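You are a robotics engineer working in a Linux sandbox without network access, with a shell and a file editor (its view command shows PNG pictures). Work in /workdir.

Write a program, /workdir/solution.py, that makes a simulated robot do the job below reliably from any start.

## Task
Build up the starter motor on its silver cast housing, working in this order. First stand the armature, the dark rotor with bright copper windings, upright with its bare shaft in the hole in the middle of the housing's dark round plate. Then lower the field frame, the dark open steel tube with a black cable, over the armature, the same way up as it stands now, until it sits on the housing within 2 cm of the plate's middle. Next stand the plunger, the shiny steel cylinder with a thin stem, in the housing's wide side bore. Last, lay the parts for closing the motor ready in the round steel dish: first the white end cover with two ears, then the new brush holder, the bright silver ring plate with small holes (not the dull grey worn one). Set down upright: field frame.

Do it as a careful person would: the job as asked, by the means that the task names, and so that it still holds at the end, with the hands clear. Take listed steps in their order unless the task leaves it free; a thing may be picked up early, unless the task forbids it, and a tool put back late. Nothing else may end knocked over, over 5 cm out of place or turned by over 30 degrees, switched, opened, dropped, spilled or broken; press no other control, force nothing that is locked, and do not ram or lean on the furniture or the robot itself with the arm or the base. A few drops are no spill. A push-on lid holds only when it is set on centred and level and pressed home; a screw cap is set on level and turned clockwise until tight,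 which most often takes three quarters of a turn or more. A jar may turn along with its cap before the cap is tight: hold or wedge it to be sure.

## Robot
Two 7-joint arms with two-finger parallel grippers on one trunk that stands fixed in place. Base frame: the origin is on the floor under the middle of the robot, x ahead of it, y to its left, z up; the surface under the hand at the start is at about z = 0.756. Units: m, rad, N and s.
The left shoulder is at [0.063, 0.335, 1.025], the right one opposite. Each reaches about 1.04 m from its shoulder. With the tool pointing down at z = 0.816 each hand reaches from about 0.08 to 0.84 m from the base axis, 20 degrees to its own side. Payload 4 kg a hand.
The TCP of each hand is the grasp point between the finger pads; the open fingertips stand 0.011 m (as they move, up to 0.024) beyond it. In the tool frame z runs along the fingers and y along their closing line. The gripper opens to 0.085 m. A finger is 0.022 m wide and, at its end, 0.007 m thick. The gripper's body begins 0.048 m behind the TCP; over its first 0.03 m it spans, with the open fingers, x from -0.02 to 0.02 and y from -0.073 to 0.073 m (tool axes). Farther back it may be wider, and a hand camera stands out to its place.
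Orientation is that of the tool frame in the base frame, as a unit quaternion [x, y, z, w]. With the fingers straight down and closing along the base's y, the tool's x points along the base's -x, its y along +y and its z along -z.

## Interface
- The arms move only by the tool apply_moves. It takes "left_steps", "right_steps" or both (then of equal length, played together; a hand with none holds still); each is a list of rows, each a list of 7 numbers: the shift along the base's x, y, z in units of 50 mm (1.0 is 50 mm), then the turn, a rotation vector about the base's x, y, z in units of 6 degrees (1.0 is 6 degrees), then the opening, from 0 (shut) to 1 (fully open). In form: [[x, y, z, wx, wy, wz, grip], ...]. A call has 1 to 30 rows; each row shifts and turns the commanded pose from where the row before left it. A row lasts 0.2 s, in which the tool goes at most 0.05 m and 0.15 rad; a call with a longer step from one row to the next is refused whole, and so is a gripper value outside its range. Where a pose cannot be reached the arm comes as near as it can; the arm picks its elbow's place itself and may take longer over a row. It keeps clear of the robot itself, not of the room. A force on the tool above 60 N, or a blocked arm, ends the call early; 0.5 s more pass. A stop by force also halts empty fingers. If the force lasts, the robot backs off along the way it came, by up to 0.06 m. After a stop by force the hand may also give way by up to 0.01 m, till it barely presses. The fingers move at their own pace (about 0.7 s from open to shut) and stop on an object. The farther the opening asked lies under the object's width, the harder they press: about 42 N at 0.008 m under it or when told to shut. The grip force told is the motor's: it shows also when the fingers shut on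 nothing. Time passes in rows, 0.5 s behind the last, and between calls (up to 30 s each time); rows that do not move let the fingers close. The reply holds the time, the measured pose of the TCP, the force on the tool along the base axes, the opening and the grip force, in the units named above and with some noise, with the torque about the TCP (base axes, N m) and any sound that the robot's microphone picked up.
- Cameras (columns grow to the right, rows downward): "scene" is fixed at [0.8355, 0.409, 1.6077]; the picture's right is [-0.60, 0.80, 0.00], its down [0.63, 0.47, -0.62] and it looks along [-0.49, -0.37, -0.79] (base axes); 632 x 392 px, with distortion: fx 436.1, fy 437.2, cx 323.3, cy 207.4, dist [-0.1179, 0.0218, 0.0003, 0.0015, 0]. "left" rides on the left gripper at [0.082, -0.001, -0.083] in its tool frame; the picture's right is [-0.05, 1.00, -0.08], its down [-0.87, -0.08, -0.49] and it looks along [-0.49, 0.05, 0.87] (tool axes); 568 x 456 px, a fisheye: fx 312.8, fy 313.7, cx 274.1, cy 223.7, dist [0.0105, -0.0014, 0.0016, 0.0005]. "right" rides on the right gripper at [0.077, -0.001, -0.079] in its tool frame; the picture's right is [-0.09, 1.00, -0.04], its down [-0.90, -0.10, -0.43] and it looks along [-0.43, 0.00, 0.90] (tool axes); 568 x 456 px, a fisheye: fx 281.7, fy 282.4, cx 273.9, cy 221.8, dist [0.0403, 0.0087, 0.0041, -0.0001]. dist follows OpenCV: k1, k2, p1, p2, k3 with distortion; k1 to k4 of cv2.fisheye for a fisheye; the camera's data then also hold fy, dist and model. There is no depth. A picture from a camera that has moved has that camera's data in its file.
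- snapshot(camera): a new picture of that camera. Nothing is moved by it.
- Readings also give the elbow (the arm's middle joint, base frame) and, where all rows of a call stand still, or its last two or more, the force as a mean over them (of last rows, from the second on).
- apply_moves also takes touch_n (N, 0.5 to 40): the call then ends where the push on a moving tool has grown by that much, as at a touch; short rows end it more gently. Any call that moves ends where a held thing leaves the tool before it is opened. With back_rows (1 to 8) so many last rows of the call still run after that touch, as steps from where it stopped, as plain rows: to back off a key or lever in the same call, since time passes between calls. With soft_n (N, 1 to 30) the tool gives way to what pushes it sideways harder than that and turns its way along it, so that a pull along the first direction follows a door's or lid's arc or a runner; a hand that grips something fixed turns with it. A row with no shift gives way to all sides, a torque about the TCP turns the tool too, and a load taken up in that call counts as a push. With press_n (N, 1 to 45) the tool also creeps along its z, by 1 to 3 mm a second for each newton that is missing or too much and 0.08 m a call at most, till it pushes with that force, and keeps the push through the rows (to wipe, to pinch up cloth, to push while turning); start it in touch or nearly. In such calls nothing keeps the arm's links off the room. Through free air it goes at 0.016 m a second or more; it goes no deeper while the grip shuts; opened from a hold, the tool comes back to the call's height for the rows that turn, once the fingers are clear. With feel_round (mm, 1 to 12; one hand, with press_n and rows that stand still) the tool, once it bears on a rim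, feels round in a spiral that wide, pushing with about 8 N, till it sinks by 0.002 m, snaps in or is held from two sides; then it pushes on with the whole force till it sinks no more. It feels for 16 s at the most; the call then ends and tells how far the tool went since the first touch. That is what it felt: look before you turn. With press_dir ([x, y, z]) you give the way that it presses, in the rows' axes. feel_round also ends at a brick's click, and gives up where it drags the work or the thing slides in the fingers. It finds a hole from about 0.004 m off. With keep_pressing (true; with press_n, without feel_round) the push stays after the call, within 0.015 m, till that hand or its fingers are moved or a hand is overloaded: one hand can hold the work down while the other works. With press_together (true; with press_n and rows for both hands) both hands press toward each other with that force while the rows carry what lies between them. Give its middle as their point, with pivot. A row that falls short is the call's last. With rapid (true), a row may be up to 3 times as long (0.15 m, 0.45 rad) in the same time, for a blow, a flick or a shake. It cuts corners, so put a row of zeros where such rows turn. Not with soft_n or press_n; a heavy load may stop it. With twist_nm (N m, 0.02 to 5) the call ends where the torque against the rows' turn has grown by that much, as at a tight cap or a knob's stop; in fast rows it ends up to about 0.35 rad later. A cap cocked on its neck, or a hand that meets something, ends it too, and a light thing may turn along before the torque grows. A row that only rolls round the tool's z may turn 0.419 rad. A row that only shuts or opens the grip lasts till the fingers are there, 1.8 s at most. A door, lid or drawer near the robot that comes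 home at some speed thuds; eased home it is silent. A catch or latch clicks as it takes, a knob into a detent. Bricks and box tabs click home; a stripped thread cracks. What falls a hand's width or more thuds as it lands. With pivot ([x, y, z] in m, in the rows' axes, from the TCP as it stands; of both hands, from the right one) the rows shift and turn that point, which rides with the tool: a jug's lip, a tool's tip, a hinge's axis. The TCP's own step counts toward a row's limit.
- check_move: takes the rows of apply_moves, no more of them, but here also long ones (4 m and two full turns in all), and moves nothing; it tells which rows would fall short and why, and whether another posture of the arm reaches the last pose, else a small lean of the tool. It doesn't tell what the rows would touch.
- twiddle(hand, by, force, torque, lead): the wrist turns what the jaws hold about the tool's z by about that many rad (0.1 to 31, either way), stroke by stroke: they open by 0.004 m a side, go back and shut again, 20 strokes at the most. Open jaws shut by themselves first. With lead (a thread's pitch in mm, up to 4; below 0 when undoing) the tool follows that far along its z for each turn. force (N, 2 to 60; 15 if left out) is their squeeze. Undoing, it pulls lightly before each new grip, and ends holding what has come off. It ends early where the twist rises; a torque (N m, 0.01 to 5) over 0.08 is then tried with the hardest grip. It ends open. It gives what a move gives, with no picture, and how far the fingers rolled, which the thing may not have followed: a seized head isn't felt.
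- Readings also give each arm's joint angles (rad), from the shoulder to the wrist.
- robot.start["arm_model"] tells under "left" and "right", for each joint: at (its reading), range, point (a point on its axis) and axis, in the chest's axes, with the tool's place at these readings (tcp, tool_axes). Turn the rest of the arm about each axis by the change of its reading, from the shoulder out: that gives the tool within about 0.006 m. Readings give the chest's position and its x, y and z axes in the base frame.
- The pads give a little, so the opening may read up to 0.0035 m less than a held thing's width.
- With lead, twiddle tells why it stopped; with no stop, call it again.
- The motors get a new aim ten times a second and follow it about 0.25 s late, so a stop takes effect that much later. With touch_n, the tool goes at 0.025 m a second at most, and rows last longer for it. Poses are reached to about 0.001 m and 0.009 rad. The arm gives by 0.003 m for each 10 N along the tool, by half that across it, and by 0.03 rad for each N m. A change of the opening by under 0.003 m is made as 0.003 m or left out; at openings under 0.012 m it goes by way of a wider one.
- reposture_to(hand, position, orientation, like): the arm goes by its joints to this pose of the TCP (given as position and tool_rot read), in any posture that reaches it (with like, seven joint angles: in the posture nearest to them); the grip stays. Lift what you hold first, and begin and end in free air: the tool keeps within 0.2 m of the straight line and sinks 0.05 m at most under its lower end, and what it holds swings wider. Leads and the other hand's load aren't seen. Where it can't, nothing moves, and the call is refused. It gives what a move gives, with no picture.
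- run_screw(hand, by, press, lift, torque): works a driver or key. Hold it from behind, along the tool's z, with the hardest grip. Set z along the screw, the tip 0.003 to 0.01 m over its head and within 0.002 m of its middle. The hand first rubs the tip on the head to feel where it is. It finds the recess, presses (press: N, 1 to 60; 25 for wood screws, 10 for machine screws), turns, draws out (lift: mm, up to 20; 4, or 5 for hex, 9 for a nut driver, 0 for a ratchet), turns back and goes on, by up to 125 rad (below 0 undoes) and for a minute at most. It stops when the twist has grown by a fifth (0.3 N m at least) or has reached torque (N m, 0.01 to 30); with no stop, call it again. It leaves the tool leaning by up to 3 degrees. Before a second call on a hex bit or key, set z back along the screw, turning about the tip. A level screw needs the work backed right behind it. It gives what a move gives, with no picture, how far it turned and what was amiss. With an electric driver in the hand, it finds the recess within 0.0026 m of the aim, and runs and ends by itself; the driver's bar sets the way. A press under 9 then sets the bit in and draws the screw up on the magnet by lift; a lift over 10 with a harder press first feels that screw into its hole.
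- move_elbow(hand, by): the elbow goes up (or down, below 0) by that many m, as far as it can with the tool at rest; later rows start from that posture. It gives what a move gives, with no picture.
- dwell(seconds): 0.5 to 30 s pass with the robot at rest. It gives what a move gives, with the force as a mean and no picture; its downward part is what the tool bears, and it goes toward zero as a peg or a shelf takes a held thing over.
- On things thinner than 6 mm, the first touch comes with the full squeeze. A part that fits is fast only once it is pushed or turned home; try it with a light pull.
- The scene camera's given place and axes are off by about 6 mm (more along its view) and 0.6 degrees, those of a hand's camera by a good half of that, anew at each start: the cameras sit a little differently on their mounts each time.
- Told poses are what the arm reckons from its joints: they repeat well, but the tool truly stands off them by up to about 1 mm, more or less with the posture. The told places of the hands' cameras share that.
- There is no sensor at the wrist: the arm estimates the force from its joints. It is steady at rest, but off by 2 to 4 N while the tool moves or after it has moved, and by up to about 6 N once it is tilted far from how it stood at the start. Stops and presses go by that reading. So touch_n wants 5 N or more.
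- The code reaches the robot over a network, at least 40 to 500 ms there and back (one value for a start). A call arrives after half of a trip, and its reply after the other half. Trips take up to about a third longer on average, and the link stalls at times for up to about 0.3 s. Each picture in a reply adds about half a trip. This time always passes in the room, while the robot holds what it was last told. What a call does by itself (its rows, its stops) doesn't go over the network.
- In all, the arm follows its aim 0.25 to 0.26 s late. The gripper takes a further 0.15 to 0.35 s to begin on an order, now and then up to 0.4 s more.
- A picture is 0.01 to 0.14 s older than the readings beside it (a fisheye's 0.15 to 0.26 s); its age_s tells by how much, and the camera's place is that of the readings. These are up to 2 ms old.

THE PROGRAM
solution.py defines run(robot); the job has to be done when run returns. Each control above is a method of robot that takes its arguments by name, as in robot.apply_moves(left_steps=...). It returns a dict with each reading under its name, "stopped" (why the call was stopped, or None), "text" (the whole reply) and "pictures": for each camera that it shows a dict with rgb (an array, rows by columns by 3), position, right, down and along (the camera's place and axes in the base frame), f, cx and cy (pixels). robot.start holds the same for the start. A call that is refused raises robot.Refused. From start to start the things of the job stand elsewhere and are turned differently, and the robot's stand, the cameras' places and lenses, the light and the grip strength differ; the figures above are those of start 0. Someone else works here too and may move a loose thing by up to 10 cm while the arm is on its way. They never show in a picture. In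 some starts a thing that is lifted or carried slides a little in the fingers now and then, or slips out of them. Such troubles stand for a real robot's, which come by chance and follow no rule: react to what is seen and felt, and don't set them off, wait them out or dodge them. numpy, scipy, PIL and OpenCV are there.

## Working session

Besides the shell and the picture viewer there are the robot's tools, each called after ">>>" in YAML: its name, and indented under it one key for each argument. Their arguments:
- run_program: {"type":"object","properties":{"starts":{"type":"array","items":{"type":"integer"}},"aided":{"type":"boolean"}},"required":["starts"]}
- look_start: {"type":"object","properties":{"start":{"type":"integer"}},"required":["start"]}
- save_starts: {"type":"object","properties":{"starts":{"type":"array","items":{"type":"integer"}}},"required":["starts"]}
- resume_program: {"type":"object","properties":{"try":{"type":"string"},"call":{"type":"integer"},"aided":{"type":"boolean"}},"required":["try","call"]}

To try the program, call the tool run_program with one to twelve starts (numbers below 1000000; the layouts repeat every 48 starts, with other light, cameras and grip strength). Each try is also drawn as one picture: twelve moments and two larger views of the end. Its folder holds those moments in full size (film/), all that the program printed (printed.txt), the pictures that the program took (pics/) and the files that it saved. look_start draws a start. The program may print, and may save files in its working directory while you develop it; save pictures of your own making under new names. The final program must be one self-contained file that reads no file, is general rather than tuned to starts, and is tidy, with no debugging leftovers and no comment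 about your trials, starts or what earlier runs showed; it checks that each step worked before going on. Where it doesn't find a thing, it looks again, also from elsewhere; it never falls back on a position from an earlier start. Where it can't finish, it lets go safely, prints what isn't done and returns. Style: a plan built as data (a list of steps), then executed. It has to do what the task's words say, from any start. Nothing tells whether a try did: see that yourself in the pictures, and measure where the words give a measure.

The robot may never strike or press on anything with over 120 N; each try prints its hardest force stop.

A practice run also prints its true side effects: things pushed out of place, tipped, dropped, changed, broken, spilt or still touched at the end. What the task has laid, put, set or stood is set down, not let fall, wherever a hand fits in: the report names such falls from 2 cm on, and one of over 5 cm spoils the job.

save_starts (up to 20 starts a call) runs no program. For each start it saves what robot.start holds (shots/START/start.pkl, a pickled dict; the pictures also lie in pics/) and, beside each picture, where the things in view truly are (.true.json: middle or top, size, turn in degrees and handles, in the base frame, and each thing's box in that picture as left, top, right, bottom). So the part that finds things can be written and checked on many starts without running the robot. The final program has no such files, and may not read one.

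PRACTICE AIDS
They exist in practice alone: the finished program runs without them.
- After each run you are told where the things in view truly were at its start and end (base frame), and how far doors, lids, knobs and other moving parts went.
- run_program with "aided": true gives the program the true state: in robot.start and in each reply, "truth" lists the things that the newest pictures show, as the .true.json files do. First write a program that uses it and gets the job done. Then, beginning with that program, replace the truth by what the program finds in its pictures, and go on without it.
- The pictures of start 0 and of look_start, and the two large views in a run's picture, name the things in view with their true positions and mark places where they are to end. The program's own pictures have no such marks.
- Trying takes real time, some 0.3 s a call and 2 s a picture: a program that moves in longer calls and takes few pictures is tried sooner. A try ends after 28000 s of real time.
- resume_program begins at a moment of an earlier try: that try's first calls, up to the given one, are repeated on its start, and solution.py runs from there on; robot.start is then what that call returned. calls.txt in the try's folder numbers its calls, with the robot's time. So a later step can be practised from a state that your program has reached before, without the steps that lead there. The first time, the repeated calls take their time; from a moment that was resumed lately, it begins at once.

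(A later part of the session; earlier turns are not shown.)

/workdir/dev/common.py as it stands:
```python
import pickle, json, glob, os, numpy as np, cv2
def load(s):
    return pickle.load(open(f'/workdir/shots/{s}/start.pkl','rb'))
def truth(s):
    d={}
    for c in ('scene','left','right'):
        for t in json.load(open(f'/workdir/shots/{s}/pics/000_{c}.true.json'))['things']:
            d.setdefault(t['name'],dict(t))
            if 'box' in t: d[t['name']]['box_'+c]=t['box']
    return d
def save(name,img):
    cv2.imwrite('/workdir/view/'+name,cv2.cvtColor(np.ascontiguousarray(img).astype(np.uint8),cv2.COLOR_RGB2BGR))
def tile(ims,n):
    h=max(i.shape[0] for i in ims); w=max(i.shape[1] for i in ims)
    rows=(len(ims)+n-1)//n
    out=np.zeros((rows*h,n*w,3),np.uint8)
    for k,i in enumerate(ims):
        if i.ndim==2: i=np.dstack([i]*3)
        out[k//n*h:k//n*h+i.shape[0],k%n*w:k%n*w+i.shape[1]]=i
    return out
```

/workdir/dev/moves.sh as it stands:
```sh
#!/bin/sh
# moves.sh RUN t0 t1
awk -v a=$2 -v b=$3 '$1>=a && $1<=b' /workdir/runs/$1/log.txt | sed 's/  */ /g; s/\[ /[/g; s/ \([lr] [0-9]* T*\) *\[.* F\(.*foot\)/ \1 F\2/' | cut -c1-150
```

```bash
cd /workdir/dev; cat p1_core.py p2_vision.py
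```

```text
"""Builds up the starter motor on its housing and lays the closing parts in the dish."""
from contextlib import suppress
from dataclasses import dataclass, field
from itertools import combinations, product

import cv2
import numpy as np
from scipy import ndimage
from scipy.linalg import block_diag
from scipy.signal import correlate
from scipy.sparse import coo_matrix
from scipy.sparse.csgraph import connected_components
from scipy.spatial.distance import cdist
from scipy.spatial.transform import Rotation

MM = 0.001
UP = np.array([0.0, 0.0, 1.0])


class Trouble(Exception):
    """A step did not go as it should."""


# ---------------------------------------------------------------- geometry

def unit(v):
    v = np.asarray(v, float)
    return v / np.maximum(np.linalg.norm(v, axis=-1, keepdims=True), 1e-12)


def length(v):
    return float(np.linalg.norm(v))


def wrap(degrees):
    return (degrees + 180.0) % 360.0 - 180.0


def bearing(v):
    return float(np.degrees(np.arctan2(v[1], v[0])))


def heading(degrees):
    angle = np.radians(degrees)
    return np.stack([np.cos(angle), np.sin(angle), np.zeros_like(angle)], -1)


def angle_between(a, b):
    return float(np.degrees(np.arctan2(length(np.cross(a, b)), np.dot(a, b))))


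def turn(axis, degrees):
    return Rotation.from_rotvec(unit(axis) * degrees, degrees=True).as_matrix()


def swing(a, b):
    """The smallest rotation that takes direction a to direction b."""
    axis = np.cross(a, b)
    if length(axis) < 1e-9:
        axis = np.cross(a, [0.6, 0.8, 0.0])
    return turn(axis, angle_between(a, b))


def attitude(yaw, pitch=0.0):
    """Tool axes: fingers down, camera side towards yaw; a pitch above 0 lowers the camera."""
    return turn(UP, yaw) @ turn([0, 1, 0], pitch) @ np.diag([1.0, -1.0, -1.0])


@dataclass
class Pose:
    at: np.ndarray
    axes: np.ndarray = field(default_factory=lambda: np.eye(3))

    def __matmul__(self, other):
        return Pose(self.at + self.axes @ other.at, self.axes @ other.axes)

    def __call__(self, points):
        return np.asarray(points) @ self.axes.T + self.at

    @property
    def z(self):
        return self.axes[:, 2]

    def inverse(self):
        return Pose(-self.axes.T @ self.at, self.axes.T)

    def shifted(self, by):
        return Pose(self.at + by, self.axes)

    def at_height(self, z):
        return Pose(np.array([self.at[0], self.at[1], z]), self.axes)

    def along(self, distance):
        return self.at + distance * self.z

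    def turned(self, rotation, pivot):
        return Pose(pivot + rotation @ (self.at - pivot), rotation @ self.axes)

    def near(self, other, distance, degrees):
        twist = Rotation.from_matrix(self.axes.T @ other.axes).magnitude()
        return length(self.at - other.at) < distance and np.degrees(twist) < degrees

    def balls(self, balls):
        """Balls (x, y, z, radius), given in mm in this frame, in m in the outer one."""
        balls = np.reshape(balls, (-1, 4)) * MM
        return np.column_stack([self(balls[:, :3]), balls[:, 3]])


def small_motion(six):
    return Pose(np.array(six[:3], float), Rotation.from_rotvec(six[3:6]).as_matrix())


# ---------------------------------------------------------------- cameras

def sample(image, pixels):
    """An image's values at a grid of pixel positions."""
    return cv2.remap(image, pixels.astype(np.float32), None, cv2.INTER_LINEAR)


class View:
    """One picture, with the pose and the lens of its camera."""

    def __init__(self, picture, side, correction=None):
        self.side = side
        self.rgb = np.ascontiguousarray(picture["rgb"], np.uint8)
        self.tone = np.log(cv2.GaussianBlur(self.rgb.astype(np.float32), (0, 0), 0.7) + 30)
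        self.clear = np.zeros(self.rgb.shape[:2], np.float32)
        self.clear[4:-4, 4:-4] = 1
        axes = np.column_stack([picture["right"], picture["down"], picture["along"]])
        self.told = Pose(np.array(picture["position"], float), Rotation.from_matrix(axes).as_matrix())
        self.pose = self.told @ correction if correction else self.told
        self.focal = np.array([picture["f"], picture.get("fy", picture["f"])])
        self.middle = np.array([picture["cx"], picture["cy"]])
        self.dist = np.array(picture.get("dist", np.zeros(5)), float)
        self.fisheye = picture.get("model") == "fisheye"
        row, column = np.indices(self.clear.shape)
        self.clear[np.hypot(column - self.middle[0], row - self.middle[1]) > self.focal[0]] = 0

    def blank(self, corners):
        """Leave out what a convex body with these corners hides."""
        edges = np.linspace(corners[:, None], corners[None], 6).reshape(-1, 3)
        cv2.fillConvexPoly(self.clear, cv2.convexHull(self.project(edges).round().astype(np.int32)), 0)

    def blank_balls(self, balls):
        """Leave out what these balls (x, y, z, radius) hide."""
        sizes = 1.2 * self.focal[0] * balls[:, 3] / np.linalg.norm(balls[:, :3] - self.pose.at, axis=1)
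        for pixel, size in zip(self.project(balls[:, :3]), sizes):
            cv2.circle(self.clear, pixel.round().astype(int).tolist(), int(size) + 3, 0, -1)

    def project(self, points):
        x, y, z = np.moveaxis((points - self.pose.at) @ self.pose.axes, -1, 0)
        k = self.dist
        if self.fisheye:
            r = np.maximum(np.hypot(x, y), 1e-9)
            t = np.minimum(np.arctan2(r, z), 1.6)
            s = t * t
            gain = t * (1 + s * (k[0] + s * (k[1] + s * (k[2] + s * k[3])))) / r
            u, v = x * gain, y * gain
        else:
            z = np.maximum(z, 0.7 * np.hypot(x, y) + 1e-9)
            x, y = x / z, y / z
            s = x * x + y * y
            gain = 1 + s * (k[0] + s * (k[1] + s * k[4]))
            u = x * gain + 2 * k[2] * x * y + k[3] * (s + 2 * x * x)
            v = y * gain + 2 * k[3] * x * y + k[2] * (s + 2 * y * y)
        return np.stack([u, v], -1) * self.focal + self.middle

    def drift(self, later, point, radius):
        """How far what lies round point has moved across the picture in a later view from the same place."""
        pixel, scale = self.project(point).tolist(), length(point - self.pose.at) / self.focal[0]
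        half = int(radius / scale)
        patch = cv2.getRectSubPix(self.rgb, (2 * half, 2 * half), pixel)
        area = cv2.getRectSubPix(later.rgb, (4 * half, 4 * half), pixel)
        corner = cv2.minMaxLoc(cv2.matchTemplate(area, patch, cv2.TM_CCOEFF_NORMED))[3]
        return self.pose.axes[:, :2] @ np.subtract(corner, half) * scale

    def rays(self, pixels):
        """Directions through pixels of a hand's fisheye, in the camera's own axes."""
        uv = (pixels - self.middle) / self.focal
        bent = np.linalg.norm(uv, axis=-1, keepdims=True)
        k, t = self.dist, bent
        for _ in range(12):
            s = t * t
            t = bent / (1 + s * (k[0] + s * (k[1] + s * (k[2] + s * k[3]))))
        return np.concatenate([unit(uv) * np.sin(t), np.cos(t)], -1)


def feature_tracks(views):
    """Spots seen in three views or more: for each sighting its view, its spot and its ray."""
    sift = cv2.SIFT_create(1500, contrastThreshold=0.012, enable_precise_upscale=True)
    found = [sift.detectAndCompute(cv2.cvtColor(v.rgb, cv2.COLOR_RGB2GRAY), None) for v in views]
    rays = [v.rays(np.array([k.pt for k in keys])) for v, (keys, _) in zip(views, found)]
    first = np.cumsum([0] + [len(r) for r in rays])
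    links = []
    for a, b in combinations(range(len(views)), 2):
        matches = cv2.BFMatcher().knnMatch(found[a][1], found[b][1], k=2)
        pairs = [(m.queryIdx, m.trainIdx) for m, n in matches if m.distance < 0.75 * n.distance]
        i, j = np.array(pairs, int).reshape(-1, 2).T
        ray_a, ray_b = rays[a][i] @ views[a].told.axes.T, rays[b][j] @ views[b].told.axes.T
        base = views[b].told.at - views[a].told.at
        meet = np.abs(np.sum(unit(np.cross(base, ray_a)) * ray_b, 1)) < 0.06
        meet &= (ray_a - ray_b) @ base > 0
        links.append(np.column_stack([first[a] + i[meet], first[b] + j[meet]]))
    links = np.vstack(links)
    graph = coo_matrix((np.ones(len(links)), tuple(links.T)), shape=(first[-1], first[-1]))
    spot = connected_components(graph, directed=False)[1]
    view = np.repeat(np.arange(len(views)), np.diff(first))
    once = np.unique(spot * len(views) + view, return_index=True)[1]
    once = once[np.bincount(spot[once])[spot[once]] >= 3]
    return view[once], np.unique(spot[once], return_inverse=True)[1], np.vstack(rays)[once]


def sums(index, values, count):
    total = np.zeros((count, *values.shape[1:]))
    np.add.at(total, index, values)
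    return total


def adjust_bundle(views):
    """How far each camera truly stood off its told pose (six numbers a view), and the spots seen."""
    view, spot, ray = feature_tracks(views)
    if len(spot) < 200:
        raise Trouble("the hands' cameras show too little to be calibrated")
    count, spots, pixel = len(views), spot.max() + 1, 1 / views[0].focal[0]
    same_camera = np.array([[a.side == b.side for a in views] for b in views])
    mount_error = np.diag(np.square([0.003, 0.003, 0.008, 0.006, 0.006, 0.006]))
    arm_error = np.diag(np.square([0.0004] * 3 + [0.001] * 3))
    prior = np.linalg.inv(np.kron(same_camera, mount_error) + np.kron(np.eye(count), arm_error))
    offsets, weight = np.zeros((count, 6)), np.ones(len(spot))
    for limit in np.array([10, 6, 3, 2, 1, 1, 0.6, 0.6, 0.6, 0.6]) * pixel:
        poses = [v.told @ small_motion(six) for v, six in zip(views, offsets)]
        eye, axes = np.array([p.at for p in poses])[view], np.array([p.axes for p in poses])[view]
        sight = np.einsum("nij,nj->ni", axes, ray)
        across = (np.eye(3) - sight[:, :, None] * sight[:, None, :]) * weight[:, None, None]
        points = np.linalg.solve(sums(spot, across, spots) + 1e-12 * np.eye(3),
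                                 sums(spot, across @ eye[:, :, None], spots))[:, :, 0]
        local = np.einsum("nji,nj->ni", axes, points[spot] - eye)
        depth, seen = np.linalg.norm(local, axis=1), unit(local)
        miss = np.linalg.norm(seen - ray, axis=1)
        trust = 1 / (1 + (miss / limit) ** 2)
        weight = (trust / depth) ** 2
        gain = (trust / (0.4 * pixel))[:, None, None]
        by_shift = (np.eye(3) - seen[:, :, None] * seen[:, None, :]) / depth[:, None, None]
        by_spot = gain * (axes @ by_shift)
        by_view = -gain * np.concatenate([by_shift, np.cross(np.eye(3), seen[:, None, :])], 1)
        residue = gain * (seen - ray)[:, :, None]
        coupling = np.zeros((spots, count, 6, 3))
        coupling[spot, view] = by_view @ by_spot.mT
        coupling = coupling.reshape(spots, -1, 3)
        reduced = coupling @ np.linalg.inv(sums(spot, by_spot @ by_spot.mT, spots) + 1e-3 * np.eye(3))
        stiffness = (block_diag(*sums(view, by_view @ by_view.mT, count)) + prior
                     - np.tensordot(reduced, coupling, ([0, 2], [0, 2])))
        pull = (sums(view, by_view @ residue, count).ravel() + prior @ offsets.ravel()
                - (reduced @ sums(spot, by_spot @ residue, spots)).sum(0).ravel())
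        offsets -= np.linalg.solve(stiffness, pull).reshape(count, 6)
    return offsets, points[sums(spot, miss > pixel, spots) == 0]


# ---------------------------------------------------------------- the parts' shapes

@dataclass(frozen=True, eq=False)
class Shape:
    """A round part, in mm along its own axis from its foot.

    rims: circles that show as edges (radius, height, tone)
    walls: cylinders whose outline shows (radius, from, to, tone); a lying part is spotted by the first
    solids: cylinders that make up its bulk (radius, from, to, radius of the hollow)
    marks: the circles by which the standing part is spotted (radius, height, tone)
    lugs: what stands out on its own x axis (radius, height, tone, number round the part)
    lumps: balls that cover what is not round (x, y, z, radius)
    weight: in N, where it matters to the arm
    Tone is 1 where the inside is lighter than the outside, -1 where it is darker, else 0.
    """
    name: str
    rims: tuple = ()
    walls: tuple = ()
    solids: tuple = ()
    marks: tuple = ()
    lugs: tuple = ()
    lumps: tuple = ()
    weight: float = 0

    @property
    def radius(self):
        return max(solid[0] for solid in self.solids) * MM

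    @property
    def height(self):
        return max(solid[2] for solid in self.solids) * MM

    @property
    def can_lie(self):
        return self.height > 3 * self.radius


PLATE = Shape("housing",
              rims=((7, 82.3, -1), (39.9, 81.6, -1), (31, 86.1, -1), (54.9, 67.6, -1), (60.5, 67, 1)),
              solids=((39, 60, 81.5, 0), (60, 0, 65, 0)),
              marks=((7.3, 82, -1), (40, 79, -1), (60.3, 67, 1)))
BORE = Shape("side bore",
             rims=((19.2, 75.2, -1), (31.5, 75.2, 1)),
             solids=((31.5, 0, 75, 19.2),),
             marks=((19.5, 75, -1), (31.5, 75, 1)))
HOUSING = (PLATE, BORE)
BORE_FROM_PLATE = 115 * MM
ARMATURE = Shape("armature",
                 rims=((8.2, 209, 1), (9.9, 209, -1), (28.9, 146.2, 1), (28.5, 72.8, -1)),
                 walls=((28.3, 74, 145, -1), (15, 175, 195, 0), (13, 202, 208, 0), (6.9, 2, 42, 0)),
                 solids=((6.75, 0, 44, 0), (15.5, 44, 52, 0), (24, 52, 72, 0), (28.5, 72, 147, 0),
                         (26, 147, 168, 0), (15, 168, 196, 0), (13, 201, 209, 0)),
                 marks=((28.5, 75, -1), (28.5, 105, -1), (28.5, 135, -1)),
                 weight=11)
SHAFT = Shape("armature's shaft",
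              walls=((6.8, 1, 7, 0), (6.8, 8, 14, 0), (6.8, 15, 24, 0), (6.8, 25, 42, 0)),
              solids=ARMATURE.solids)
FRAME = Shape("field frame",
              rims=((35, 135.1, -1), (38.1, 134.7, 0), (38.5, 1.5, -1), (30.5, 28, 1)),
              walls=((38.6, 4, 130, -1),),
              solids=((38.5, 1, 135, 35), (36, 28, 90, 30.5)),
              marks=((35, 135, -1), (38.5, 100, -1), (38.5, 30, -1)),
              lugs=(52, 120, -1, 1),
              lumps=((42, 0, 120, 10), (50, 0, 120, 13), (55, -8, 100, 8), (56, -14, 75, 8), (59, -18, 50, 8),
                     (68, -21, 25, 8), (88, -23, 12, 8), (108, -24, 8, 8), (125, -25, 8, 8)),
              weight=16.5)
PLUNGER = Shape("plunger",
                rims=((11.3, 35, 0), (11.3, 76, 0)),
                walls=((11.3, 37, 74, 0), (2.5, 1, 18, 0), (5.8, 21, 33, -1), (3.6, 78, 89, 0), (8, 91, 99, 0)),
                solids=((2.5, 0, 35, 0), (11.3, 35, 76, 0), (3, 76, 100, 0)))
COVER = Shape("end cover",
              rims=((17.1, 37.2, 0), (41.3, 22.5, 1), (42.1, 1, 1)),
              walls=((42, 2, 20, 1),),
              solids=((41.5, 0, 22.5, 0), (17.5, 22, 37.5, 0)),
              marks=((41.5, 22, 1), (42, 8, 1)),
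              lugs=(50, 16, 1, 2),
              lumps=((48, 0, 15, 7), (-48, 0, 15, 7)))
HOLDER = Shape("brush holder",
               rims=((37.6, 18.5, 0), (18.3, 18.5, 0)),
               solids=((37.5, 0, 18.5, 0),),
               marks=((37.5, 18.5, 1), (18.2, 18.5, -1)))
DISH = Shape("dish",
             rims=((74.8, 41.8, 0), (64, 13.5, 0)),
             solids=((64, 0, 13.5, 0), (75, 25, 41.8, 70)),
             marks=((74, 41.5, 0), (64, 13.5, 0)))
SHAPES = (PLATE, BORE, FRAME, ARMATURE, COVER, HOLDER, DISH, PLUNGER)


# ---------------------------------------------------------------- finding the parts

STANDING = (0.02, 0.02, 1e-5, 1e-5, 1e-5, 1e-5)
SIDEWAYS = (1e-5, 0.005, 1e-5, 1e-5, 1e-5, 1e-5)
LYING = (0.02, 0.02, 1e-5, 1e-5, 1e-5, 0.3)
LEVEL = (0.02, 0.02, 0.02, 1e-5, 1e-5, 1e-5)
LOOSE = (0.005, 0.005, 0.002, 0.08, 0.08, 0.02)
PINCHED = (0.005, 0.0015, 0.005, 0.002, 0.05, 0.002)
SURE, LIKELY = 0.55, 0.44


def hidden(shape, pose, points, eye):
    """Which points the part at this pose hides from the eye."""
    inward = pose.inverse()
    start = inward(points) / MM
    way = inward(eye) / MM - start
    radius, low, high, hollow = (np.array(shape.solids) + [-0.7, 0.7, -0.7, 0.7]).T[:, :, None]
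    crossings = np.sort([(low - start[:, 2]) / way[:, 2], (high - start[:, 2]) / way[:, 2]], 0).clip(0, 1)
    nearest = np.clip(-np.sum(start[:, :2] * way[:, :2], 1) / np.sum(way[:, :2] ** 2, 1), *crossings)
    off_axis = np.linalg.norm(start[:, :2] + np.array([*crossings, nearest])[..., None] * way[:, :2], axis=-1)
    return np.any((crossings[1] > crossings[0]) & (off_axis.min(0) < radius) & (off_axis.max(0) > hollow), 0)


def distances(shape, pose, points):
    """How far the points are from the bulk of the part at this pose."""
    x, y, z = pose.inverse()(points).T
    radius, low, high, hollow = np.array(shape.solids).T[:, :, None] * MM
    return np.hypot(np.hypot(x, y) - np.hypot(x, y).clip(hollow, radius), z - z.clip(low, high)).min(0)


def outline(shape, pose, eye):
    """Points on the part's edges as the eye sees them, with each edge's run, outside and tone."""
    pieces = []
    for radius, height, tone in shape.rims:
        outside = heading(np.linspace(0, 360, int(12 + 1.3 * radius), endpoint=False))
        pieces.append((outside * radius + height * UP, np.cross(UP, outside), outside, tone))
    local = pose.inverse()(eye) / MM
    for radius, low, high, tone in shape.walls:
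        if length(local[:2]) > 1.3 * radius:
            heights = np.linspace(low, high, int(3 + (high - low) / 3))[:, None]
            for side in (1, -1):
                outside = heading(bearing(local) + side * np.degrees(np.arccos(radius / length(local[:2]))))
                pieces.append((outside * radius + heights * UP, UP, outside, tone))
    points, run, outside, tone = np.concatenate([np.broadcast_arrays(*piece) for piece in pieces], 1)
    return pose(points * MM), run @ pose.axes.T, outside @ pose.axes.T, tone[:, 0]


def in_sight(points, view, things):
    shown = sample(view.clear, view.project(points)[None])[0] > 0.99
    for shape, pose in things:
        shown &= ~hidden(shape, pose, points, view.pose.at)
    return shown


def edges(shape, pose, view, span, others):
    """For the outline's points in sight: the way to the edge found, its strength, and how they move."""
    points, run, outside, tone = outline(shape, pose, view.pose.at)
    shown = in_sight(points, view, [(shape, pose), *others])
    if not shown.any():
        return []
    points, run, outside, tone = (a[shown] for a in (points, run, outside, tone))
    pixel = view.project(points)
    flow = (view.project(points[:, None] + 1e-4 * np.eye(3)) - pixel[:, None]) / 1e-4
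    grain = np.maximum(view.focal[0] * 0.6 * MM / np.linalg.norm(points - view.pose.at, axis=1), 1)[:, None]
    tangent = unit(np.einsum("ni,nij->nj", run, flow))
    normal = tangent[:, ::-1] * [1, -1]
    normal *= np.where(np.einsum("ni,nij,nj->n", outside, flow, normal) < 0, -1, 1)[:, None]
    steps = np.arange(-span - 1, span + 1.01, 0.5)
    line = pixel[:, None] + steps[:, None] * (grain * normal)[:, None]
    profile = np.mean([sample(view.tone, line + aside * tangent[:, None]) for aside in (-1.2, 0, 1.2)], 0)
    fall = profile[:, :-2] - profile[:, 2:]
    strength = np.where(tone[:, None] == 0, np.sqrt(np.mean(fall ** 2, 2)), tone[:, None] * fall.mean(2))
    before, here, after = strength[:, :-2], strength[:, 1:-1], strength[:, 2:]
    peaks = np.where((here >= before) & (here >= after), here, 0)
    best = np.arange(len(points)), np.argmax(peaks * np.exp(-(steps[2:-2] / span) ** 2), 1)
    bend = np.minimum(before[best] - 2 * here[best] + after[best], -1e-6)
    offset = steps[2:-2][best[1]] + np.clip(0.25 * (before[best] - after[best]) / bend, -0.25, 0.25)
    by_shift = np.einsum("nij,nj->ni", flow, normal) / grain
    by_turn = np.cross(points - pose.along(shape.height / 2), by_shift)
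    return np.column_stack([offset, peaks[best], by_shift, by_turn])


def fit(shape, pose, views, freedom, others=(), axes=np.eye(3)):
    """Draws the part's pose onto its edges; also tells what share of its outline is borne out.

    freedom holds how far it may shift along the given axes (m) and turn about them (rad).
    """
    both = block_diag(axes, axes)
    stiffness, moved, share = both / np.square(freedom) @ both.T, np.zeros(6), 0.0
    for span in (6, 4, 3, 2, 2):
        found = np.array([row for view in views for row in edges(shape, pose, view, span, others)])
        if len(found) < 20:
            return pose, 0.0
        offset, sure, slope = found[:, 0], np.clip(found[:, 1] / 0.03, 0, 1) ** 2, found[:, 2:]
        step = np.zeros(6)
        for limit in np.array([1, 0.6, 0.4, 0.3]) * span:
            weight = sure / (1 + ((offset - slope @ step) / limit) ** 2) ** 2
            step = np.linalg.solve(slope.T * weight @ slope + stiffness, slope.T * weight @ offset - stiffness @ moved)
        middle = Pose(pose.along(shape.height / 2))
        pose, moved = middle @ small_motion(step) @ middle.inverse() @ pose, moved + step
        share = float(np.sum(sure * (np.abs(offset - slope @ step) < 1.2)) / (len(found) + 5))
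    return pose, share


def on_bench(pose):
    """The freedom of a part that rests on the bench in this pose."""
    return STANDING if abs(pose.z[2]) > 0.7 else LYING


def leanings(shape, pose, angles):
    """The pose, and the pose leant to all sides by each of the angles."""
    pivot = pose.along(shape.height / 4)
    return [pose] + [pose.turned(turn(heading(side), angle), pivot) for angle in angles for side in range(0, 360, 45)]


def tones(points, views, things):
    """How light the points are in each view; masked where they are out of sight."""
    return np.ma.array([sample(view.tone, view.project(points)[None])[0].mean(1) for view in views],
                       mask=[~in_sight(points, view, things) for view in views])


def face_lugs(shape, pose, views, others):
    """The pose turned about its own axis till its x points at a lug."""
    radius, height, tone, number = shape.lugs
    angles = np.arange(0, 360, 3)
    seen = tone * tones(pose((radius * heading(angles) + height * UP) * MM), views, [(shape, pose), *others])
    likeness = np.array([np.percentile(column.compressed(), 10) if column.count() > 1 else seen.min()
                         for column in seen.T])
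    likeness = ndimage.uniform_filter1d(likeness.reshape(number, -1).mean(0), 7, mode="wrap")
    return Pose(pose.at, pose.axes @ turn(UP, angles[np.argmax(likeness)]))


class Chart:
    """What some views show on level planes over a patch of the bench."""

    CELL = 0.002

    def __init__(self, views, low, high):
        self.views = views
        self.grid = np.stack(np.mgrid[low[0]:high[0]:self.CELL, low[1]:high[1]:self.CELL], -1)

    def slopes(self, z):
        """Edges on the plane at height z, as complex directions: with their sign, and without."""
        points = np.dstack([self.grid, np.full(self.grid.shape[:2], z)])
        signed, unsigned, seen = 0, 0, 0.3
        for view in self.views:
            pixels = view.project(points)
            slope = np.gradient(cv2.GaussianBlur(sample(view.tone.mean(2), pixels), (0, 0), 0.7))
            slope = slope[0] + 1j * slope[1]
            slope /= np.abs(slope) + 0.04
            shown = cv2.erode(sample(view.clear, pixels), np.ones((5, 5)))
            signed, unsigned, seen = signed + shown * slope, unsigned + shown * slope ** 2, seen + shown
        return signed / seen, unsigned / seen

    def match(self, slopes, offsets, outside, tone):
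        """How well edges at these offsets from each cell, facing these ways, are borne out."""
        facing = outside[:, 0] + 1j * outside[:, 1]
        chart, wanted = (slopes[0], -tone * facing) if tone else (slopes[1], facing ** 2)
        cells = np.round(offsets[:, :2] / self.CELL).astype(int)
        half = np.abs(cells).max()
        kernel = np.zeros((2 * half + 1,) * 2, complex)
        np.add.at(kernel, tuple((cells + half).T), wanted / len(wanted))
        return correlate(chart, kernel, "same", "fft").real

    def peaks(self, score, count):
        cells = np.argwhere(ndimage.maximum_filter(score, 15) == score)
        return [tuple(cell) for cell in cells[np.argsort(-score[tuple(cells.T)])[:count]]]

    def standing(self, shape, level, count=4):
        """Likely poses of a part that stands on its foot."""
        outside = heading(np.arange(0, 360, 2))
        score = sum(self.match(self.slopes(level + height * MM), outside * radius * MM, outside, tone)
                    for radius, height, tone in shape.marks)
        return [Pose(np.append(self.grid[cell], level)) for cell in self.peaks(score, count)]

    def lying(self, shape, level, count=4):
        """Likely poses of a part that lies on its side, either way round, with its x downward."""
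        slopes = self.slopes(level + shape.radius)
        radius, low, high, tone = shape.walls[0]
        half, spread = (high - low) / 2 + 2, np.linspace(-1, 1, 30)[:, None]
        angles, scores = np.arange(0, 180, 7.5), []
        for way in heading(angles):
            across = np.cross(UP, way)
            sides = [(s * across * radius + spread * way * half, s * across) for s in (1, -1)]
            sides += [(s * way * half + spread * across * radius, s * way) for s in (1, -1)]
            offsets, outside = np.concatenate([np.broadcast_arrays(*side) for side in sides], 1)
            scores.append(self.match(slopes, offsets * MM, outside, tone or 1))
        poses = []
        for cell, flip in product(self.peaks(np.max(scores, 0), count), (0, 180)):
            axes = turn(UP, angles[np.argmax([s[cell] for s in scores])] + flip) @ turn([0, 1, 0], 90)
            poses.append(Pose(np.append(self.grid[cell], level + shape.radius), axes) @ Pose(-(low + high) / 2 * MM * UP))
        return poses
```

```bash
cd /workdir/dev; ./moves.sh 028_start20 118 175 | head -70; cat lib.py; cat x_resume.py
```

```text
 118.1 r 3  F [0. -0.2 -12.7] w31.6 e1/63 foot [547.5 -154.2 846.5] z[-0.4 -0.2 57.3] x30 
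 120.3 r 8  F [-0.4 0.2 -12.5] w31.6 e1/58 foot [545.6 -154.8 846.4] z[10. -4.6 56.2] x31 
 121.5 r 3  F [1.3 -0.4 -13.3] w31.6 e1/58 foot [545.8 -152. 846.8] z[10. -4.6 56.2] x31 
 122.7 r 3  F [0.7 0.4 -13.3] w31.6 e1/58 foot [545.5 -153.6 846.7] z[10. -4.6 56.2] x31 
 125.1 r 11 T F [0.4 0.7 -9.1] w31.6 e1/58 foot [545.7 -153.8 841.9] z[10. -4.7 56.2] x31 touch
 127.5 r 9  F [-1.5 0.5 -10.6] w31.6 e1/58 foot [550.6 -156.1 841.9] z[10.1 -4.6 56.2] x31 
 130.3 r 11  F [0.7 1.2 -11.4] w31.6 e1/63 foot [547.2 -155. 840.6] z[0. -0. 57.3] x30 
 131.5 r 9 T F [-0.1 1.4 -9.5] w31.6 e1/63 foot [548.5 -154.8 840.3] z[-0.1 -0. 57.3] x30 touch
 133.3 r 6  F [0.3 1.2 -12.1] w31.6 e1/63 foot [548. -155.5 847.6] z[0. -0. 57.3] x30 
 133.3 look 17 right
 133.3 look 18 left
 133.3 confirm housing [0.82] [-0.2 -0. 0. ]
 133.3 TRUTH field frame seat [0.546, -0.154, 0.841] -92.0
 133.3 hold [3.7 1.4 200.6] z[-1.2 0.2 -57.3] x-0 -> [10.9 1.9 200.1] z[-3.4 0. -57.2] x-0 [0.69, 0.68, 0.52, 0.51, 0.48, 0.47]
 133.3 TRUTH armature [0.55, -0.154, 0.953] -158.0 2 [0.847, 1.06]
 133.3 pilot [-0.3 -0.6 0. ] [0.79] seat [547.7 -154.5 758.8]
 136.5 r 4  F [0.2 -0.3 -11.8] w31.6 e1/63 foot [547.8 -153.9 847.4] z[-0.1 -0.1 57.3] x30 
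 137.7 r 3  F [0.5 1.2 -12. ] w31.6 e1/63 foot [547.3 -154.6 847. ] z[-0.2 -0.2 57.3] x30 
 137.7 look 19 right
 137.7 look 20 left
 137.7 confirm housing [0.83] [-0. 0. 0.]
 137.7 TRUTH field frame seat [0.546, -0.154, 0.841] -92.0
 137.7 hold [10.3 2.3 200.1] z[-3.4 0. -57.2] x-0 -> [11.3 2.2 200.2] z[-3.4 -0.1 -57.2] x-0 [0.71, 0.7, 0.7, 0.6, 0.52, 0.48]
 137.7 TRUTH armature [0.547, -0.153, 0.953] -158.0 1 [0.847, 1.059]
 137.7 pilot [-0.1 -0.2 -0. ] [0.72] seat [547.7 -154.5 758.8]
 140.8 r 3  F [0. 0.3 -11.8] w31.6 e1/62 foot [547.2 -154.9 846.9] z[0.3 0.2 57.3] x30 
 142.0 r 3  F [0.4 -0.5 -12.4] w31.6 e1/62 foot [548.1 -154.4 847.1] z[0.3 0.2 57.3] x30 
 144.2 r 8  F [-0.2 1. -10.4] w31.6 e1/57 foot [546.6 -152.9 846.8] z[9.3 -4.9 56.3] x30 
 145.6 r 4  F [1. 0.5 -12.5] w31.6 e1/57 foot [545.1 -152.8 847.3] z[9.3 -4.9 56.3] x30 
 148.1 r 11 T F [-0.2 0.2 -10.9] w31.6 e1/57 foot [543.8 -153.9 840.5] z[9.5 -4.9 56.3] x30 touch
 150.5 r 9  F [0.4 1.1 -8.7] w31.6 e1/57 foot [550. -155.8 841.6] z[9.6 -5. 56.3] x30 
 153.1 r 10  F [0.8 -0.5 -10.7] w31.6 e1/62 foot [546.7 -154.4 840.5] z[0.2 -0. 57.3] x30 
 154.3 r 9 T F [0.9 0.5 -9.1] w31.6 e1/62 foot [547.2 -154.5 840.5] z[0.2 -0. 57.3] x30 touch
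 156.1 r 6  F [0.9 0. -13.5] w31.6 e1/63 foot [546.1 -154.8 848.4] z[0.3 -0.1 57.3] x30 
 156.1 look 21 right
 156.1 look 22 left
 156.1 confirm housing [0.81] [-0. -0. 0.]
 156.1 TRUTH field frame seat [0.546, -0.154, 0.841] -92.0
 156.1 hold [11.1 2.3 200.2] z[-3.4 -0.1 -57.2] x-0 -> [14.5 2.4 200.2] z[-4.5 -0.3 -57.1] x-0 [0.72, 0.7, 0.5, 0.47, 0.47, 0.45]
 156.1 TRUTH armature [0.547, -0.153, 0.954] -159.0 1 [0.848, 1.06]
 156.1 pilot [-0.4 -0.8 -0. ] [0.52] seat [547.7 -154.5 758.8]
 159.0 r 3  F [1.3 1.6 -13.1] w31.6 e1/62 foot [548.8 -154.5 846.9] z[-0.3 0.2 57.3] x30 
 160.2 r 3  F [1.2 1.6 -11.8] w31.6 e1/62 foot [547.7 -154.5 847.2] z[-0.3 0.2 57.3] x30 
 162.4 r 8  F [0.1 -1.4 -12.8] w31.6 e1/56 foot [545.6 -154.6 846.8] z[9.9 -4.8 56.2] x30 
 163.6 r 3  F [0.2 -1.4 -12.8] w31.6 e1/56 foot [546. -154.5 846.8] z[9.7 -4.8 56.3] x30 
 164.8 r 3  F [1. -0.5 -12.8] w31.6 e1/56 foot [545.9 -153.4 846.9] z[9.7 -4.8 56.3] x30 
 166.1 r 3  F [1. -0.4 -12.7] w31.6 e1/56 foot [545.9 -153.4 846.8] z[9.7 -4.8 56.3] x30 
 167.2 r 3  F [1.1 -0.4 -12.2] w31.6 e1/57 foot [544.6 -153.9 846.8] z[9.9 -4.8 56.2] x30 
 168.5 r 3  F [1.1 -0.3 -11.5] w31.6 e1/56 foot [545.3 -153.8 846.3] z[9.7 -4.8 56.3] x30 
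 170.1 r 11 T F [0.3 -0.1 -9.6] w31.6 e1/56 foot [544.9 -154.2 846.6] z[9.9 -4.8 56.2] x31 touch
 172.5 r 9  F [-0.9 0.5 -10.8] w31.6 e1/56 foot [550.7 -156.9 846.5] z[9.9 -4.9 56.2] x31 
from common import *
exec(''.join(open(f'/workdir/dev/{n}.py').read() for n in('p1_core','p2_vision','p3_arms','p4_job')))
import time,sys
np.set_printoptions(precision=1,suppress=True,linewidth=200)
BY={s.name:s for s in SHAPES}
def rundir(run): return '/workdir/runs/'+run if '_' in str(run) else glob.glob(f'/workdir/runs/{int(run):03d}_*')[0]
def picfile(f,corr=None):
    side=f[:-4].split('_')[-1]
    p=json.load(open(f[:-4]+'.json'));p['rgb']=cv2.imread(f)[...,::-1]
    return View(p,side,corr[side] if corr else None)
def pic(run,n,corr=None): return picfile(glob.glob(f'{rundir(run)}/pics/{n:03d}_*.png')[0],corr)
def views(run,sel=None):
    d=rundir(run);D=pickle.load(open(d+'/views.pkl','rb'))
    F=sorted((f for f in glob.glob(d+'/pics/*.png') if not os.path.basename(f).startswith('000_')),key=lambda f:int(os.path.basename(f).split('_')[0]));out=[]
    F=[f for f in F if 'scene' not in f][-len(D['views']):]
    for n in (range(len(D['views'])) if sel is None else sel):
        side,at,axes,bits,pl=D['views'][n];v=picfile(F[n]);assert v.side==side
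        v.pose=Pose(at,axes);v.clear=np.unpackbits(bits)[:v.clear.size].reshape(v.clear.shape).astype(np.float32);v.places={BY[k]:Pose(*p) for k,p in pl.items()};v.n=n;v.bench=D['bench'];out.append(v)
    return out
def P_(p): return f"{p.at*1000} z{p.z*57.3} x{bearing(p.axes[:,0]):.0f}"
def overlay(v,items,k=3,half=None,others=(),gam=.7,at=None):
    im=cv2.resize((255*(v.rgb/255)**gam*(1-(1-v.clear[...,None])*[0,.25,.25])).astype(np.uint8),None,fx=k,fy=k,interpolation=cv2.INTER_CUBIC)
    for sh,pose in items:
        pts,_,_,tone=outline(sh,pose,v.pose.at);ok=in_sight(pts,v,[*items,*others])
        for p,t in zip(v.project(pts)[ok],tone[ok]): cv2.circle(im,tuple(np.round((p+.5)*k-.5).astype(int).tolist()),1 if k>1 else 0,{1:(0,255,0),-1:(255,0,0),0:(0,200,255)}[int(t)],-1)
    if half:
        c=np.round(v.project(items[0][1].along(items[0][0].height*.6) if at is None else at)*k).astype(int);im=np.pad(im,((half*k,)*2,(half*k,)*2,(0,0)));c=np.clip(c,0,[v.rgb.shape[1]*k,v.rgb.shape[0]*k]);im=im[c[1]:c[1]+2*half*k,c[0]:c[0]+2*half*k].copy()
    cv2.putText(im,f"{getattr(v,'n','')} {v.side}",(5,16),0,.5,(255,255,0),2)
    return im

def _resume(robot):
    S = pickle.load(open(_STATE, 'rb')); n = int(_STATE[-5])
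    robot.start['arm_model'] = S['model']
    robot.start['pictures'] = {s: robot.snapshot(camera=s)['pictures'][s] for s in ('left','right')}
    by = {s.name: s for s in SHAPES}
    def survey(j):
        j.scene.bench, j.scene.free = S['bench'], S['free']
        j.scene.places = {by[k]: Pose(*p) for k, p in S['places'].items()}
        for h, c in zip(j.hands, S['corr']): h.correction = Pose(*c)
        _log('bench', j.scene.bench)
    Job.survey = survey
    del PLAN[_LAST + 1:]
    _run0(robot)
_run0, _run = _run, _resume
```

```bash
cd /workdir/dev; ./moves.sh 028_start20 80 118 | head -40; echo ...; ./moves.sh 028_start20 173 230 | head -40
```

```text
 80.9 r 22 [387.2 -534.9 1135.7] z[-0.1 0. -57.3] x-0 F [-0.9 1.8 -2. ] w85.3 e4/68 
 82.8 look unwind right [-1 10 38 80 -6 91 39] [-19 9 16 79 -2 90 34]
 87.1 r 11 [576.6 -395.2 1021.2] z[-0.1 -0. -57.3] x0 F [-0.6 -0.2 -1.4] w60.3 e2/63 
 87.1 GRIP armature right 184 0 [575.8 -395.7 955.7] z[0. 0. -57.3] x-0 1.0s
 87.1 look 14 right
 87.1 confirm armature [0.75] [-0.1 -0.4 0. ]
 87.1 TRUTH armature [0.576, -0.396, 0.864] 177.0 0 [0.759, 0.97]
 88.9 r 5 [575.6 -396.1 1004.4] z[-0.1 -0. -57.3] x0 F [-0.4 0.3 -0.8] w60.0 e2/63 
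 92.1 r 13 T [575.2 -396.6 956.4] z[0.3 0.2 -57.3] x0 F [1.1 -0.6 -0.5] w60.0 e2/62 
 93.3 r 3 [575.9 -395.6 955.3] z[-0. -0.3 -57.3] x-0 F [-0.2 -0.2 -0.9] w60.3 e2/62 
 95.1 r 4 [575.9 -395.7 955.3] z[-0. -0.3 -57.3] x-0 F [-0.1 -0.1 -0.9] w37.1 e2/62 
 96.9 r 4 [575.9 -395.6 955.4] z[0.1 -0.3 -57.3] x-0 F [0.1 0. -1. ] w31.9 e2/62 
 99.5 r 10 [576.3 -396.1 985.6] z[-0. -0.3 -57.3] x-0 F [-0.7 0.6 -12.7] w31.9 e2/63 
 105.1 r 24  F [-0.1 1.6 -12.3] w31.6 e1/64 foot [545.4 -154.3 871.8] z[0.2 -0. 57.3] x30 
 112.2 l 21 [459. -116.9 954.9] z[40.8 -23.5 -32.6] x-30 F [0.4 0.2 -1.2] w85.3 e4/64 
 112.2 look 15 right
 112.2 look 16 left
 112.2 confirm housing [0.82] [1.1 0.1 0. ]
 112.2 TRUTH field frame seat [0.546, -0.154, 0.841] -92.0
 112.2 hold [-0.6 -0.7 196.6] z[0.1 0.3 -57.3] x-0 -> [3.7 1.4 200.6] z[-1.2 0.2 -57.3] x-0 [0.76, 0.75, 0.73, 0.6, 0.58, 0.54]
 112.2 TRUTH armature [0.547, -0.154, 0.974] -158.0 1 [0.868, 1.08]
 112.2 pilot [0. 0. -0.] [0.55] seat [547.9 -154.5 758.8]
 115.7 r 6  F [-0.3 -0.4 -12.8] w31.6 e1/63 foot [549.2 -153.9 847. ] z[-0.4 -0.2 57.3] x30 
 116.9 r 3  F [-0.6 0.5 -12.9] w31.6 e1/63 foot [548.6 -154.7 846.7] z[-0.4 -0.2 57.3] x30 
...
 175.3 r 11  F [0.3 -0.3 -12.8] w31.6 e1/62 foot [547.2 -154.5 845.5] z[0.2 -0.1 57.3] x30 
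 176.4 r 11 T F [0.5 0.3 -8.4] w31.6 e1/62 foot [548.3 -154.3 845. ] z[0.1 -0.2 57.3] x30 touch
 178.2 r 6  F [-0.1 1.9 -13.1] w31.6 e1/62 foot [547.5 -154.3 852.9] z[0.2 -0.1 57.3] x30 
 178.2 look 23 right
 178.2 look 24 left
 178.2 confirm housing [0.81] [0.1 -0. 0. ]
 178.2 TRUTH field frame seat [0.546, -0.154, 0.841] -92.0
 178.2 hold [13.8 2.9 200.3] z[-4.5 -0.3 -57.1] x-0 -> [23.4 2.4 203.7] z[-7.1 -0.3 -56.9] x-0 [0.73, 0.59, 0.53, 0.49, 0.46, 0.44]
 178.2 TRUTH armature [0.551, -0.151, 0.954] -159.0 2 [0.847, 1.061]
 178.2 pilot [0.2 0.4 0. ] [0.63] seat [547.8 -154.5 758.8]
 181.5 r 4  F [0.9 0.8 -11.7] w31.6 e1/61 foot [547.9 -155.5 847.1] z[-0.2 0.2 57.3] x30 
 182.7 r 3  F [0.4 0. -11.9] w31.6 e1/61 foot [548.4 -154.2 846.6] z[-0.2 0.2 57.3] x30 
 183.9 r 3  F [-0.1 1. -11.8] w31.6 e1/61 foot [547.6 -154.8 847. ] z[-0.2 0.2 57.3] x30 
 183.9 look 25 right
 183.9 look 26 left
 183.9 confirm housing [0.83] [-0.1 0.1 0. ]
 183.9 TRUTH field frame seat [0.546, -0.154, 0.841] -92.0
 183.9 hold [23.7 2.2 203.7] z[-7.1 -0.3 -56.9] x-0 -> [23.2 2.5 203.6] z[-7.1 -0.4 -56.9] x-0 [0.7, 0.52, 0.51, 0.48, 0.47, 0.46]
 183.9 TRUTH armature [0.546, -0.154, 0.953] -159.0 0 [0.847, 1.058]
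 183.9 pilot [-0.1 -0.2 0. ] [0.79] seat [547.7 -154.5 758.8]
 187.1 r 3  F [-0.1 -0.3 -11.5] w31.6 e1/61 foot [548.3 -155.2 846.4] z[-0.2 0.2 57.3] x30 
 188.3 r 3  F [0.2 0. -11.8] w31.6 e1/61 foot [548. -154.3 847.2] z[-0.2 0.2 57.3] x30 
 190.7 r 8  F [0.6 1.1 -12.2] w31.6 e1/54 foot [545.4 -152.6 846.3] z[10. -4.9 56.2] x30 
 192.6 r 3  F [-0.6 0.5 -12.6] w31.6 e1/54 foot [544.6 -152.7 846.3] z[10.1 -5. 56.2] x31 
 193.8 r 3  F [-0.1 1.4 -13.3] w31.6 e1/54 foot [545.7 -152.9 846.7] z[10. -4.9 56.2] x30 
 196.1 r 11 T F [1.1 0.5 -10.4] w31.6 e1/54 foot [545.3 -153.3 842.7] z[10.2 -4.9 56.2] x31 touch
 198.5 r 9  F [0.2 0.8 -10.9] w31.6 e1/54 foot [552. -155.4 842.2] z[10.2 -5.1 56.2] x31 
 201.6 r 11  F [1.5 -0.2 -12.4] w31.6 e1/61 foot [548.6 -154.5 841.5] z[-0.4 0. 57.3] x30 
 202.8 r 10 T F [1.8 0.6 -10.2] w31.6 e1/61 foot [549. -154.4 840.7] z[-0.3 -0.1 57.3] x30 touch
 204.6 r 6  F [0.8 0.6 -13. ] w31.6 e1/61 foot [548.1 -154.1 848.6] z[-0.3 -0.1 57.3] x30 
 204.6 look 27 right
 204.6 look 28 left
 204.6 confirm housing [0.81] [0. 0.1 0. ]
 204.6 TRUTH field frame seat [0.546, -0.154, 0.841] -92.0
 204.6 hold [23.1 2.6 203.7] z[-7.1 -0.4 -56.9] x-0 -> [30.6 2.6 203. ] z[-9.3 -0.4 -56.5] x-0 [0.73, 0.72, 0.58, 0.56, 0.52, 0.51]
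 204.6 TRUTH armature [0.55, -0.152, 0.954] -160.0 2 [0.847, 1.061]
 204.6 pilot [0. 0. 0.] [0.0] seat [547.7 -154.4 758.8]
 207.7 r 4  F [-0.7 -0.2 -12.8] w31.6 e1/60 foot [547.9 -154.6 846.8] z[-0.1 0.1 57.3] x30 
 207.7 look 29 right
 207.7 look 30 left
```

```bash
cd /workdir/dev; grep -n "TROUBLE" ../runs/028_start20/log.txt | cut -c1-150; ./moves.sh 028_start20 207.7 330 | grep -v "look\|confirm\|seat" | head -50
```

```text
208: 244.8 TROUBLE the right arm fell short of its aim [ 546.2 -152.9  842.5] []
233: 251.8 TROUBLE the armature cannot be brought to the housing [ 546.4 -153.5  843.3] []
256: 251.8 TROUBLE the armature cannot be brought to the housing [ 546.4 -153.5  843.3] []
279: 251.8 TROUBLE the armature cannot be brought to the housing [ 546.4 -153.5  843.3] []
302: 251.8 TROUBLE the armature cannot be brought to the housing [ 546.4 -153.5  843.3] []
325: 251.8 TROUBLE the armature cannot be brought to the housing [ 546.4 -153.5  843.3] []
326: 251.8 TROUBLE it did not work in 6 attempts [ 546.4 -153.5  843.3] []
327: 262.6 TROUBLE the armature has slipped from the fingers [ 564.4 -299.7  830.8] []
 207.7 r 4  F [-0.7 -0.2 -12.8] w31.6 e1/60 foot [547.9 -154.6 846.8] z[-0.1 0.1 57.3] x30 
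 207.7 hold [30.6 2.6 203. ] z[-9.3 -0.4 -56.5] x-0 -> [30.3 2.5 202.7] z[-9.1 -0.4 -56.6] x-0 [0.77, 0.76, 0.56, 0.54, 0.5, 0.49]
 207.7 TRUTH armature [0.547, -0.154, 0.953] -160.0 0 [0.847, 1.058]
 210.8 r 3  F [-0.1 -0.2 -11.9] w31.6 e1/60 foot [547.6 -155.2 846.7] z[0.1 0.2 57.3] x30 
 212.0 r 3  F [-0.1 -0.1 -11.9] w31.6 e1/60 foot [547.6 -155.2 846.7] z[0.1 0.2 57.3] x30 
 213.2 r 3  F [-0.4 0.7 -11.7] w31.6 e1/60 foot [548.1 -153.9 847.1] z[0.1 0.2 57.3] x30 
 214.4 r 3  F [-0.5 0.5 -11.7] w31.6 e1/60 foot [548.1 -153.9 847.1] z[0.1 0.2 57.3] x30 
 215.6 r 3  F [-0.6 1.3 -11.8] w31.6 e1/60 foot [547.9 -155.2 846.7] z[0.1 0.2 57.3] x30 
 216.8 r 3  F [0.2 0.8 -12.4] w31.6 e1/60 foot [547.5 -154.5 847. ] z[0.1 0.2 57.3] x30 
 219.0 r 8  F [-0.9 0.9 -12.8] w31.6 e1/53 foot [545.7 -152.9 847. ] z[9.7 -5. 56.3] x30 
 220.2 r 3  F [0.7 0.7 -12.9] w31.6 e1/53 foot [543.1 -153.9 847.2] z[10.1 -5. 56.2] x30 
 221.4 r 3  F [-0.5 0.8 -11.5] w31.6 e1/53 foot [545. -152.8 847.4] z[10. -5.1 56.2] x30 
 222.6 r 3  F [-0.4 0.6 -11.8] w31.6 e1/53 foot [544.3 -153.7 847.3] z[10.1 -5. 56.2] x30 
 224.2 r 11 T F [0.9 1.1 -10.1] w31.6 e1/53 foot [543.9 -153.6 846.8] z[10.3 -5.1 56.1] x31 touch
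 226.6 r 9  F [-0.9 1.2 -10.6] w31.6 e1/53 foot [550.2 -156.8 846.6] z[9.7 -5.2 56.2] x30 
 229.4 r 11  F [1.3 0.8 -13. ] w31.6 e2/60 foot [545.6 -153.9 845.2] z[0.5 -0.1 57.3] x30 
 230.6 r 11 T F [1.2 0.7 -9.2] w31.6 e2/60 foot [546.2 -153.5 844.8] z[0.4 -0.2 57.3] x30 touch
 232.4 r 6  F [0.8 -0.2 -13.1] w31.6 e2/60 foot [545.1 -154. 852.8] z[0.5 -0.1 57.3] x30 
 232.4 hold [30. 2.6 202.7] z[-9.1 -0.4 -56.6] x-0 -> [41.4 3.3 205.3] z[-12.4 -0.5 -55.9] x-0 [0.74, 0.74, 0.55, 0.5, 0.46, 0.45]
 232.4 TRUTH armature [0.549, -0.152, 0.954] -159.0 3 [0.847, 1.061]
 235.7 r 4  F [0.5 0.6 -11.6] w31.6 e1/59 foot [549.2 -154.3 846.7] z[-0.3 -0. 57.3] x30 
 236.8 r 3  F [1.2 1.6 -11.9] w31.6 e1/59 foot [547.9 -154.3 846.8] z[-0.3 -0. 57.3] x30 
 236.8 hold [41.4 3.3 205.3] z[-12.4 -0.5 -55.9] x-0 -> [41. 3.1 205.3] z[-12.2 -0.6 -56. ] x-0 [0.71, 0.56, 0.53, 0.48, 0.46, 0.45]
 236.8 TRUTH armature [0.546, -0.154, 0.953] -159.0 0 [0.847, 1.059]
 240.0 r 3  F [0.6 1.1 -12. ] w31.6 e1/59 foot [548.3 -155.1 846.1] z[-0.2 0.1 57.3] x30 
 241.2 r 3  F [0.9 0.5 -12.2] w31.6 e1/59 foot [547.9 -154.4 846.9] z[-0.2 0.1 57.3] x30 
 242.8 r 8  F [0.2 2. -12. ] w31.6 e1/54 foot [546.6 -154.5 845.5] z[6.5 -3.2 56.8] x30 
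 243.8 r 5  F [0. 1.3 -11.7] w31.6 e1/54 foot [547. -154.7 844.7] z[6.9 -3.8 56.8] x30 
 244.8 r 5  F [1. 0.4 -11.3] w31.6 e1/53 foot [546.2 -152.9 842.5] z[7.3 -4.5 56.7] x30 
 244.8 TROUBLE the right arm fell short of its aim [546.2 -152.9 842.5] []
 251.8 l 21 [388.5 536.4 1134.5] z[-0.1 -0.3 -57.3] x-0 F [-0.8 -0.2 0.4] w85.3 e2/68 
 251.8 NOROUTE right [548.6 -158.3 1081.2] z[0.6 12.2 -56. ] x-90
 251.8 NOROUTE right [549.6 -158. 1081.2] z[-2.6 12. -56. ] x-75
 251.8 NOROUTE right [544.9 -151.7 1081.2] z[5.6 -10.9 -56. ] x120
 251.8 NOROUTE right [544.3 -152.5 1081.2] z[8.2 -9.1 -56. ] x135
 251.8 NOROUTE right [550.4 -157.3 1081.2] z[-5.6 10.9 -56. ] x-60
 251.8 NOROUTE right [545.8 -151.1 1081.2] z[2.6 -12. -56. ] x105
 251.8 NOROUTE right [547.6 -158.4 1081.2] z[3.8 11.7 -56. ] x-105
 251.8 NOROUTE right [551. -156.5 1081.2] z[-8.2 9.1 -56. ] x-45
 251.8 NOROUTE right [543.9 -153.4 1081.2] z[10.3 -6.7 -56. ] x150
 251.8 NOROUTE right [546.7 -150.7 1081.2] z[-0.6 -12.2 -56. ] x90
 251.8 NOROUTE right [551.4 -155.6 1081.2] z[-10.3 6.7 -56. ] x-30
 251.8 NOROUTE right [547.7 -150.6 1081.2] z[-3.8 -11.7 -56. ] x75
 251.8 NOROUTE right [546.6 -158.3 1081.2] z[6.7 10.3 -56. ] x-120
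 251.8 NOROUTE right [548.7 -150.7 1081.2] z[-6.7 -10.3 -56. ] x60
 251.8 NOROUTE right [551.6 -154.6 1081.2] z[-11.7 3.8 -56. ] x-15
 251.8 NOROUTE right [543.7 -154.4 1081.2] z[11.7 -3.8 -56. ] x165
 251.8 NOROUTE right [549.7 -151.1 1081.2] z[-9.1 -8.2 -56. ] x45
 251.8 NOROUTE right [551.5 -153.6 1081.2] z[-12.2 0.6 -56. ] x-0
 251.8 NOREACH right [550.5 -151.8 1008.2] z[-10.9 -5.6 -56. ] x30 [70.7 85.1 6.1 63.9] right hand would fall short: row 1 (row 1: joint 6 at its end 
```

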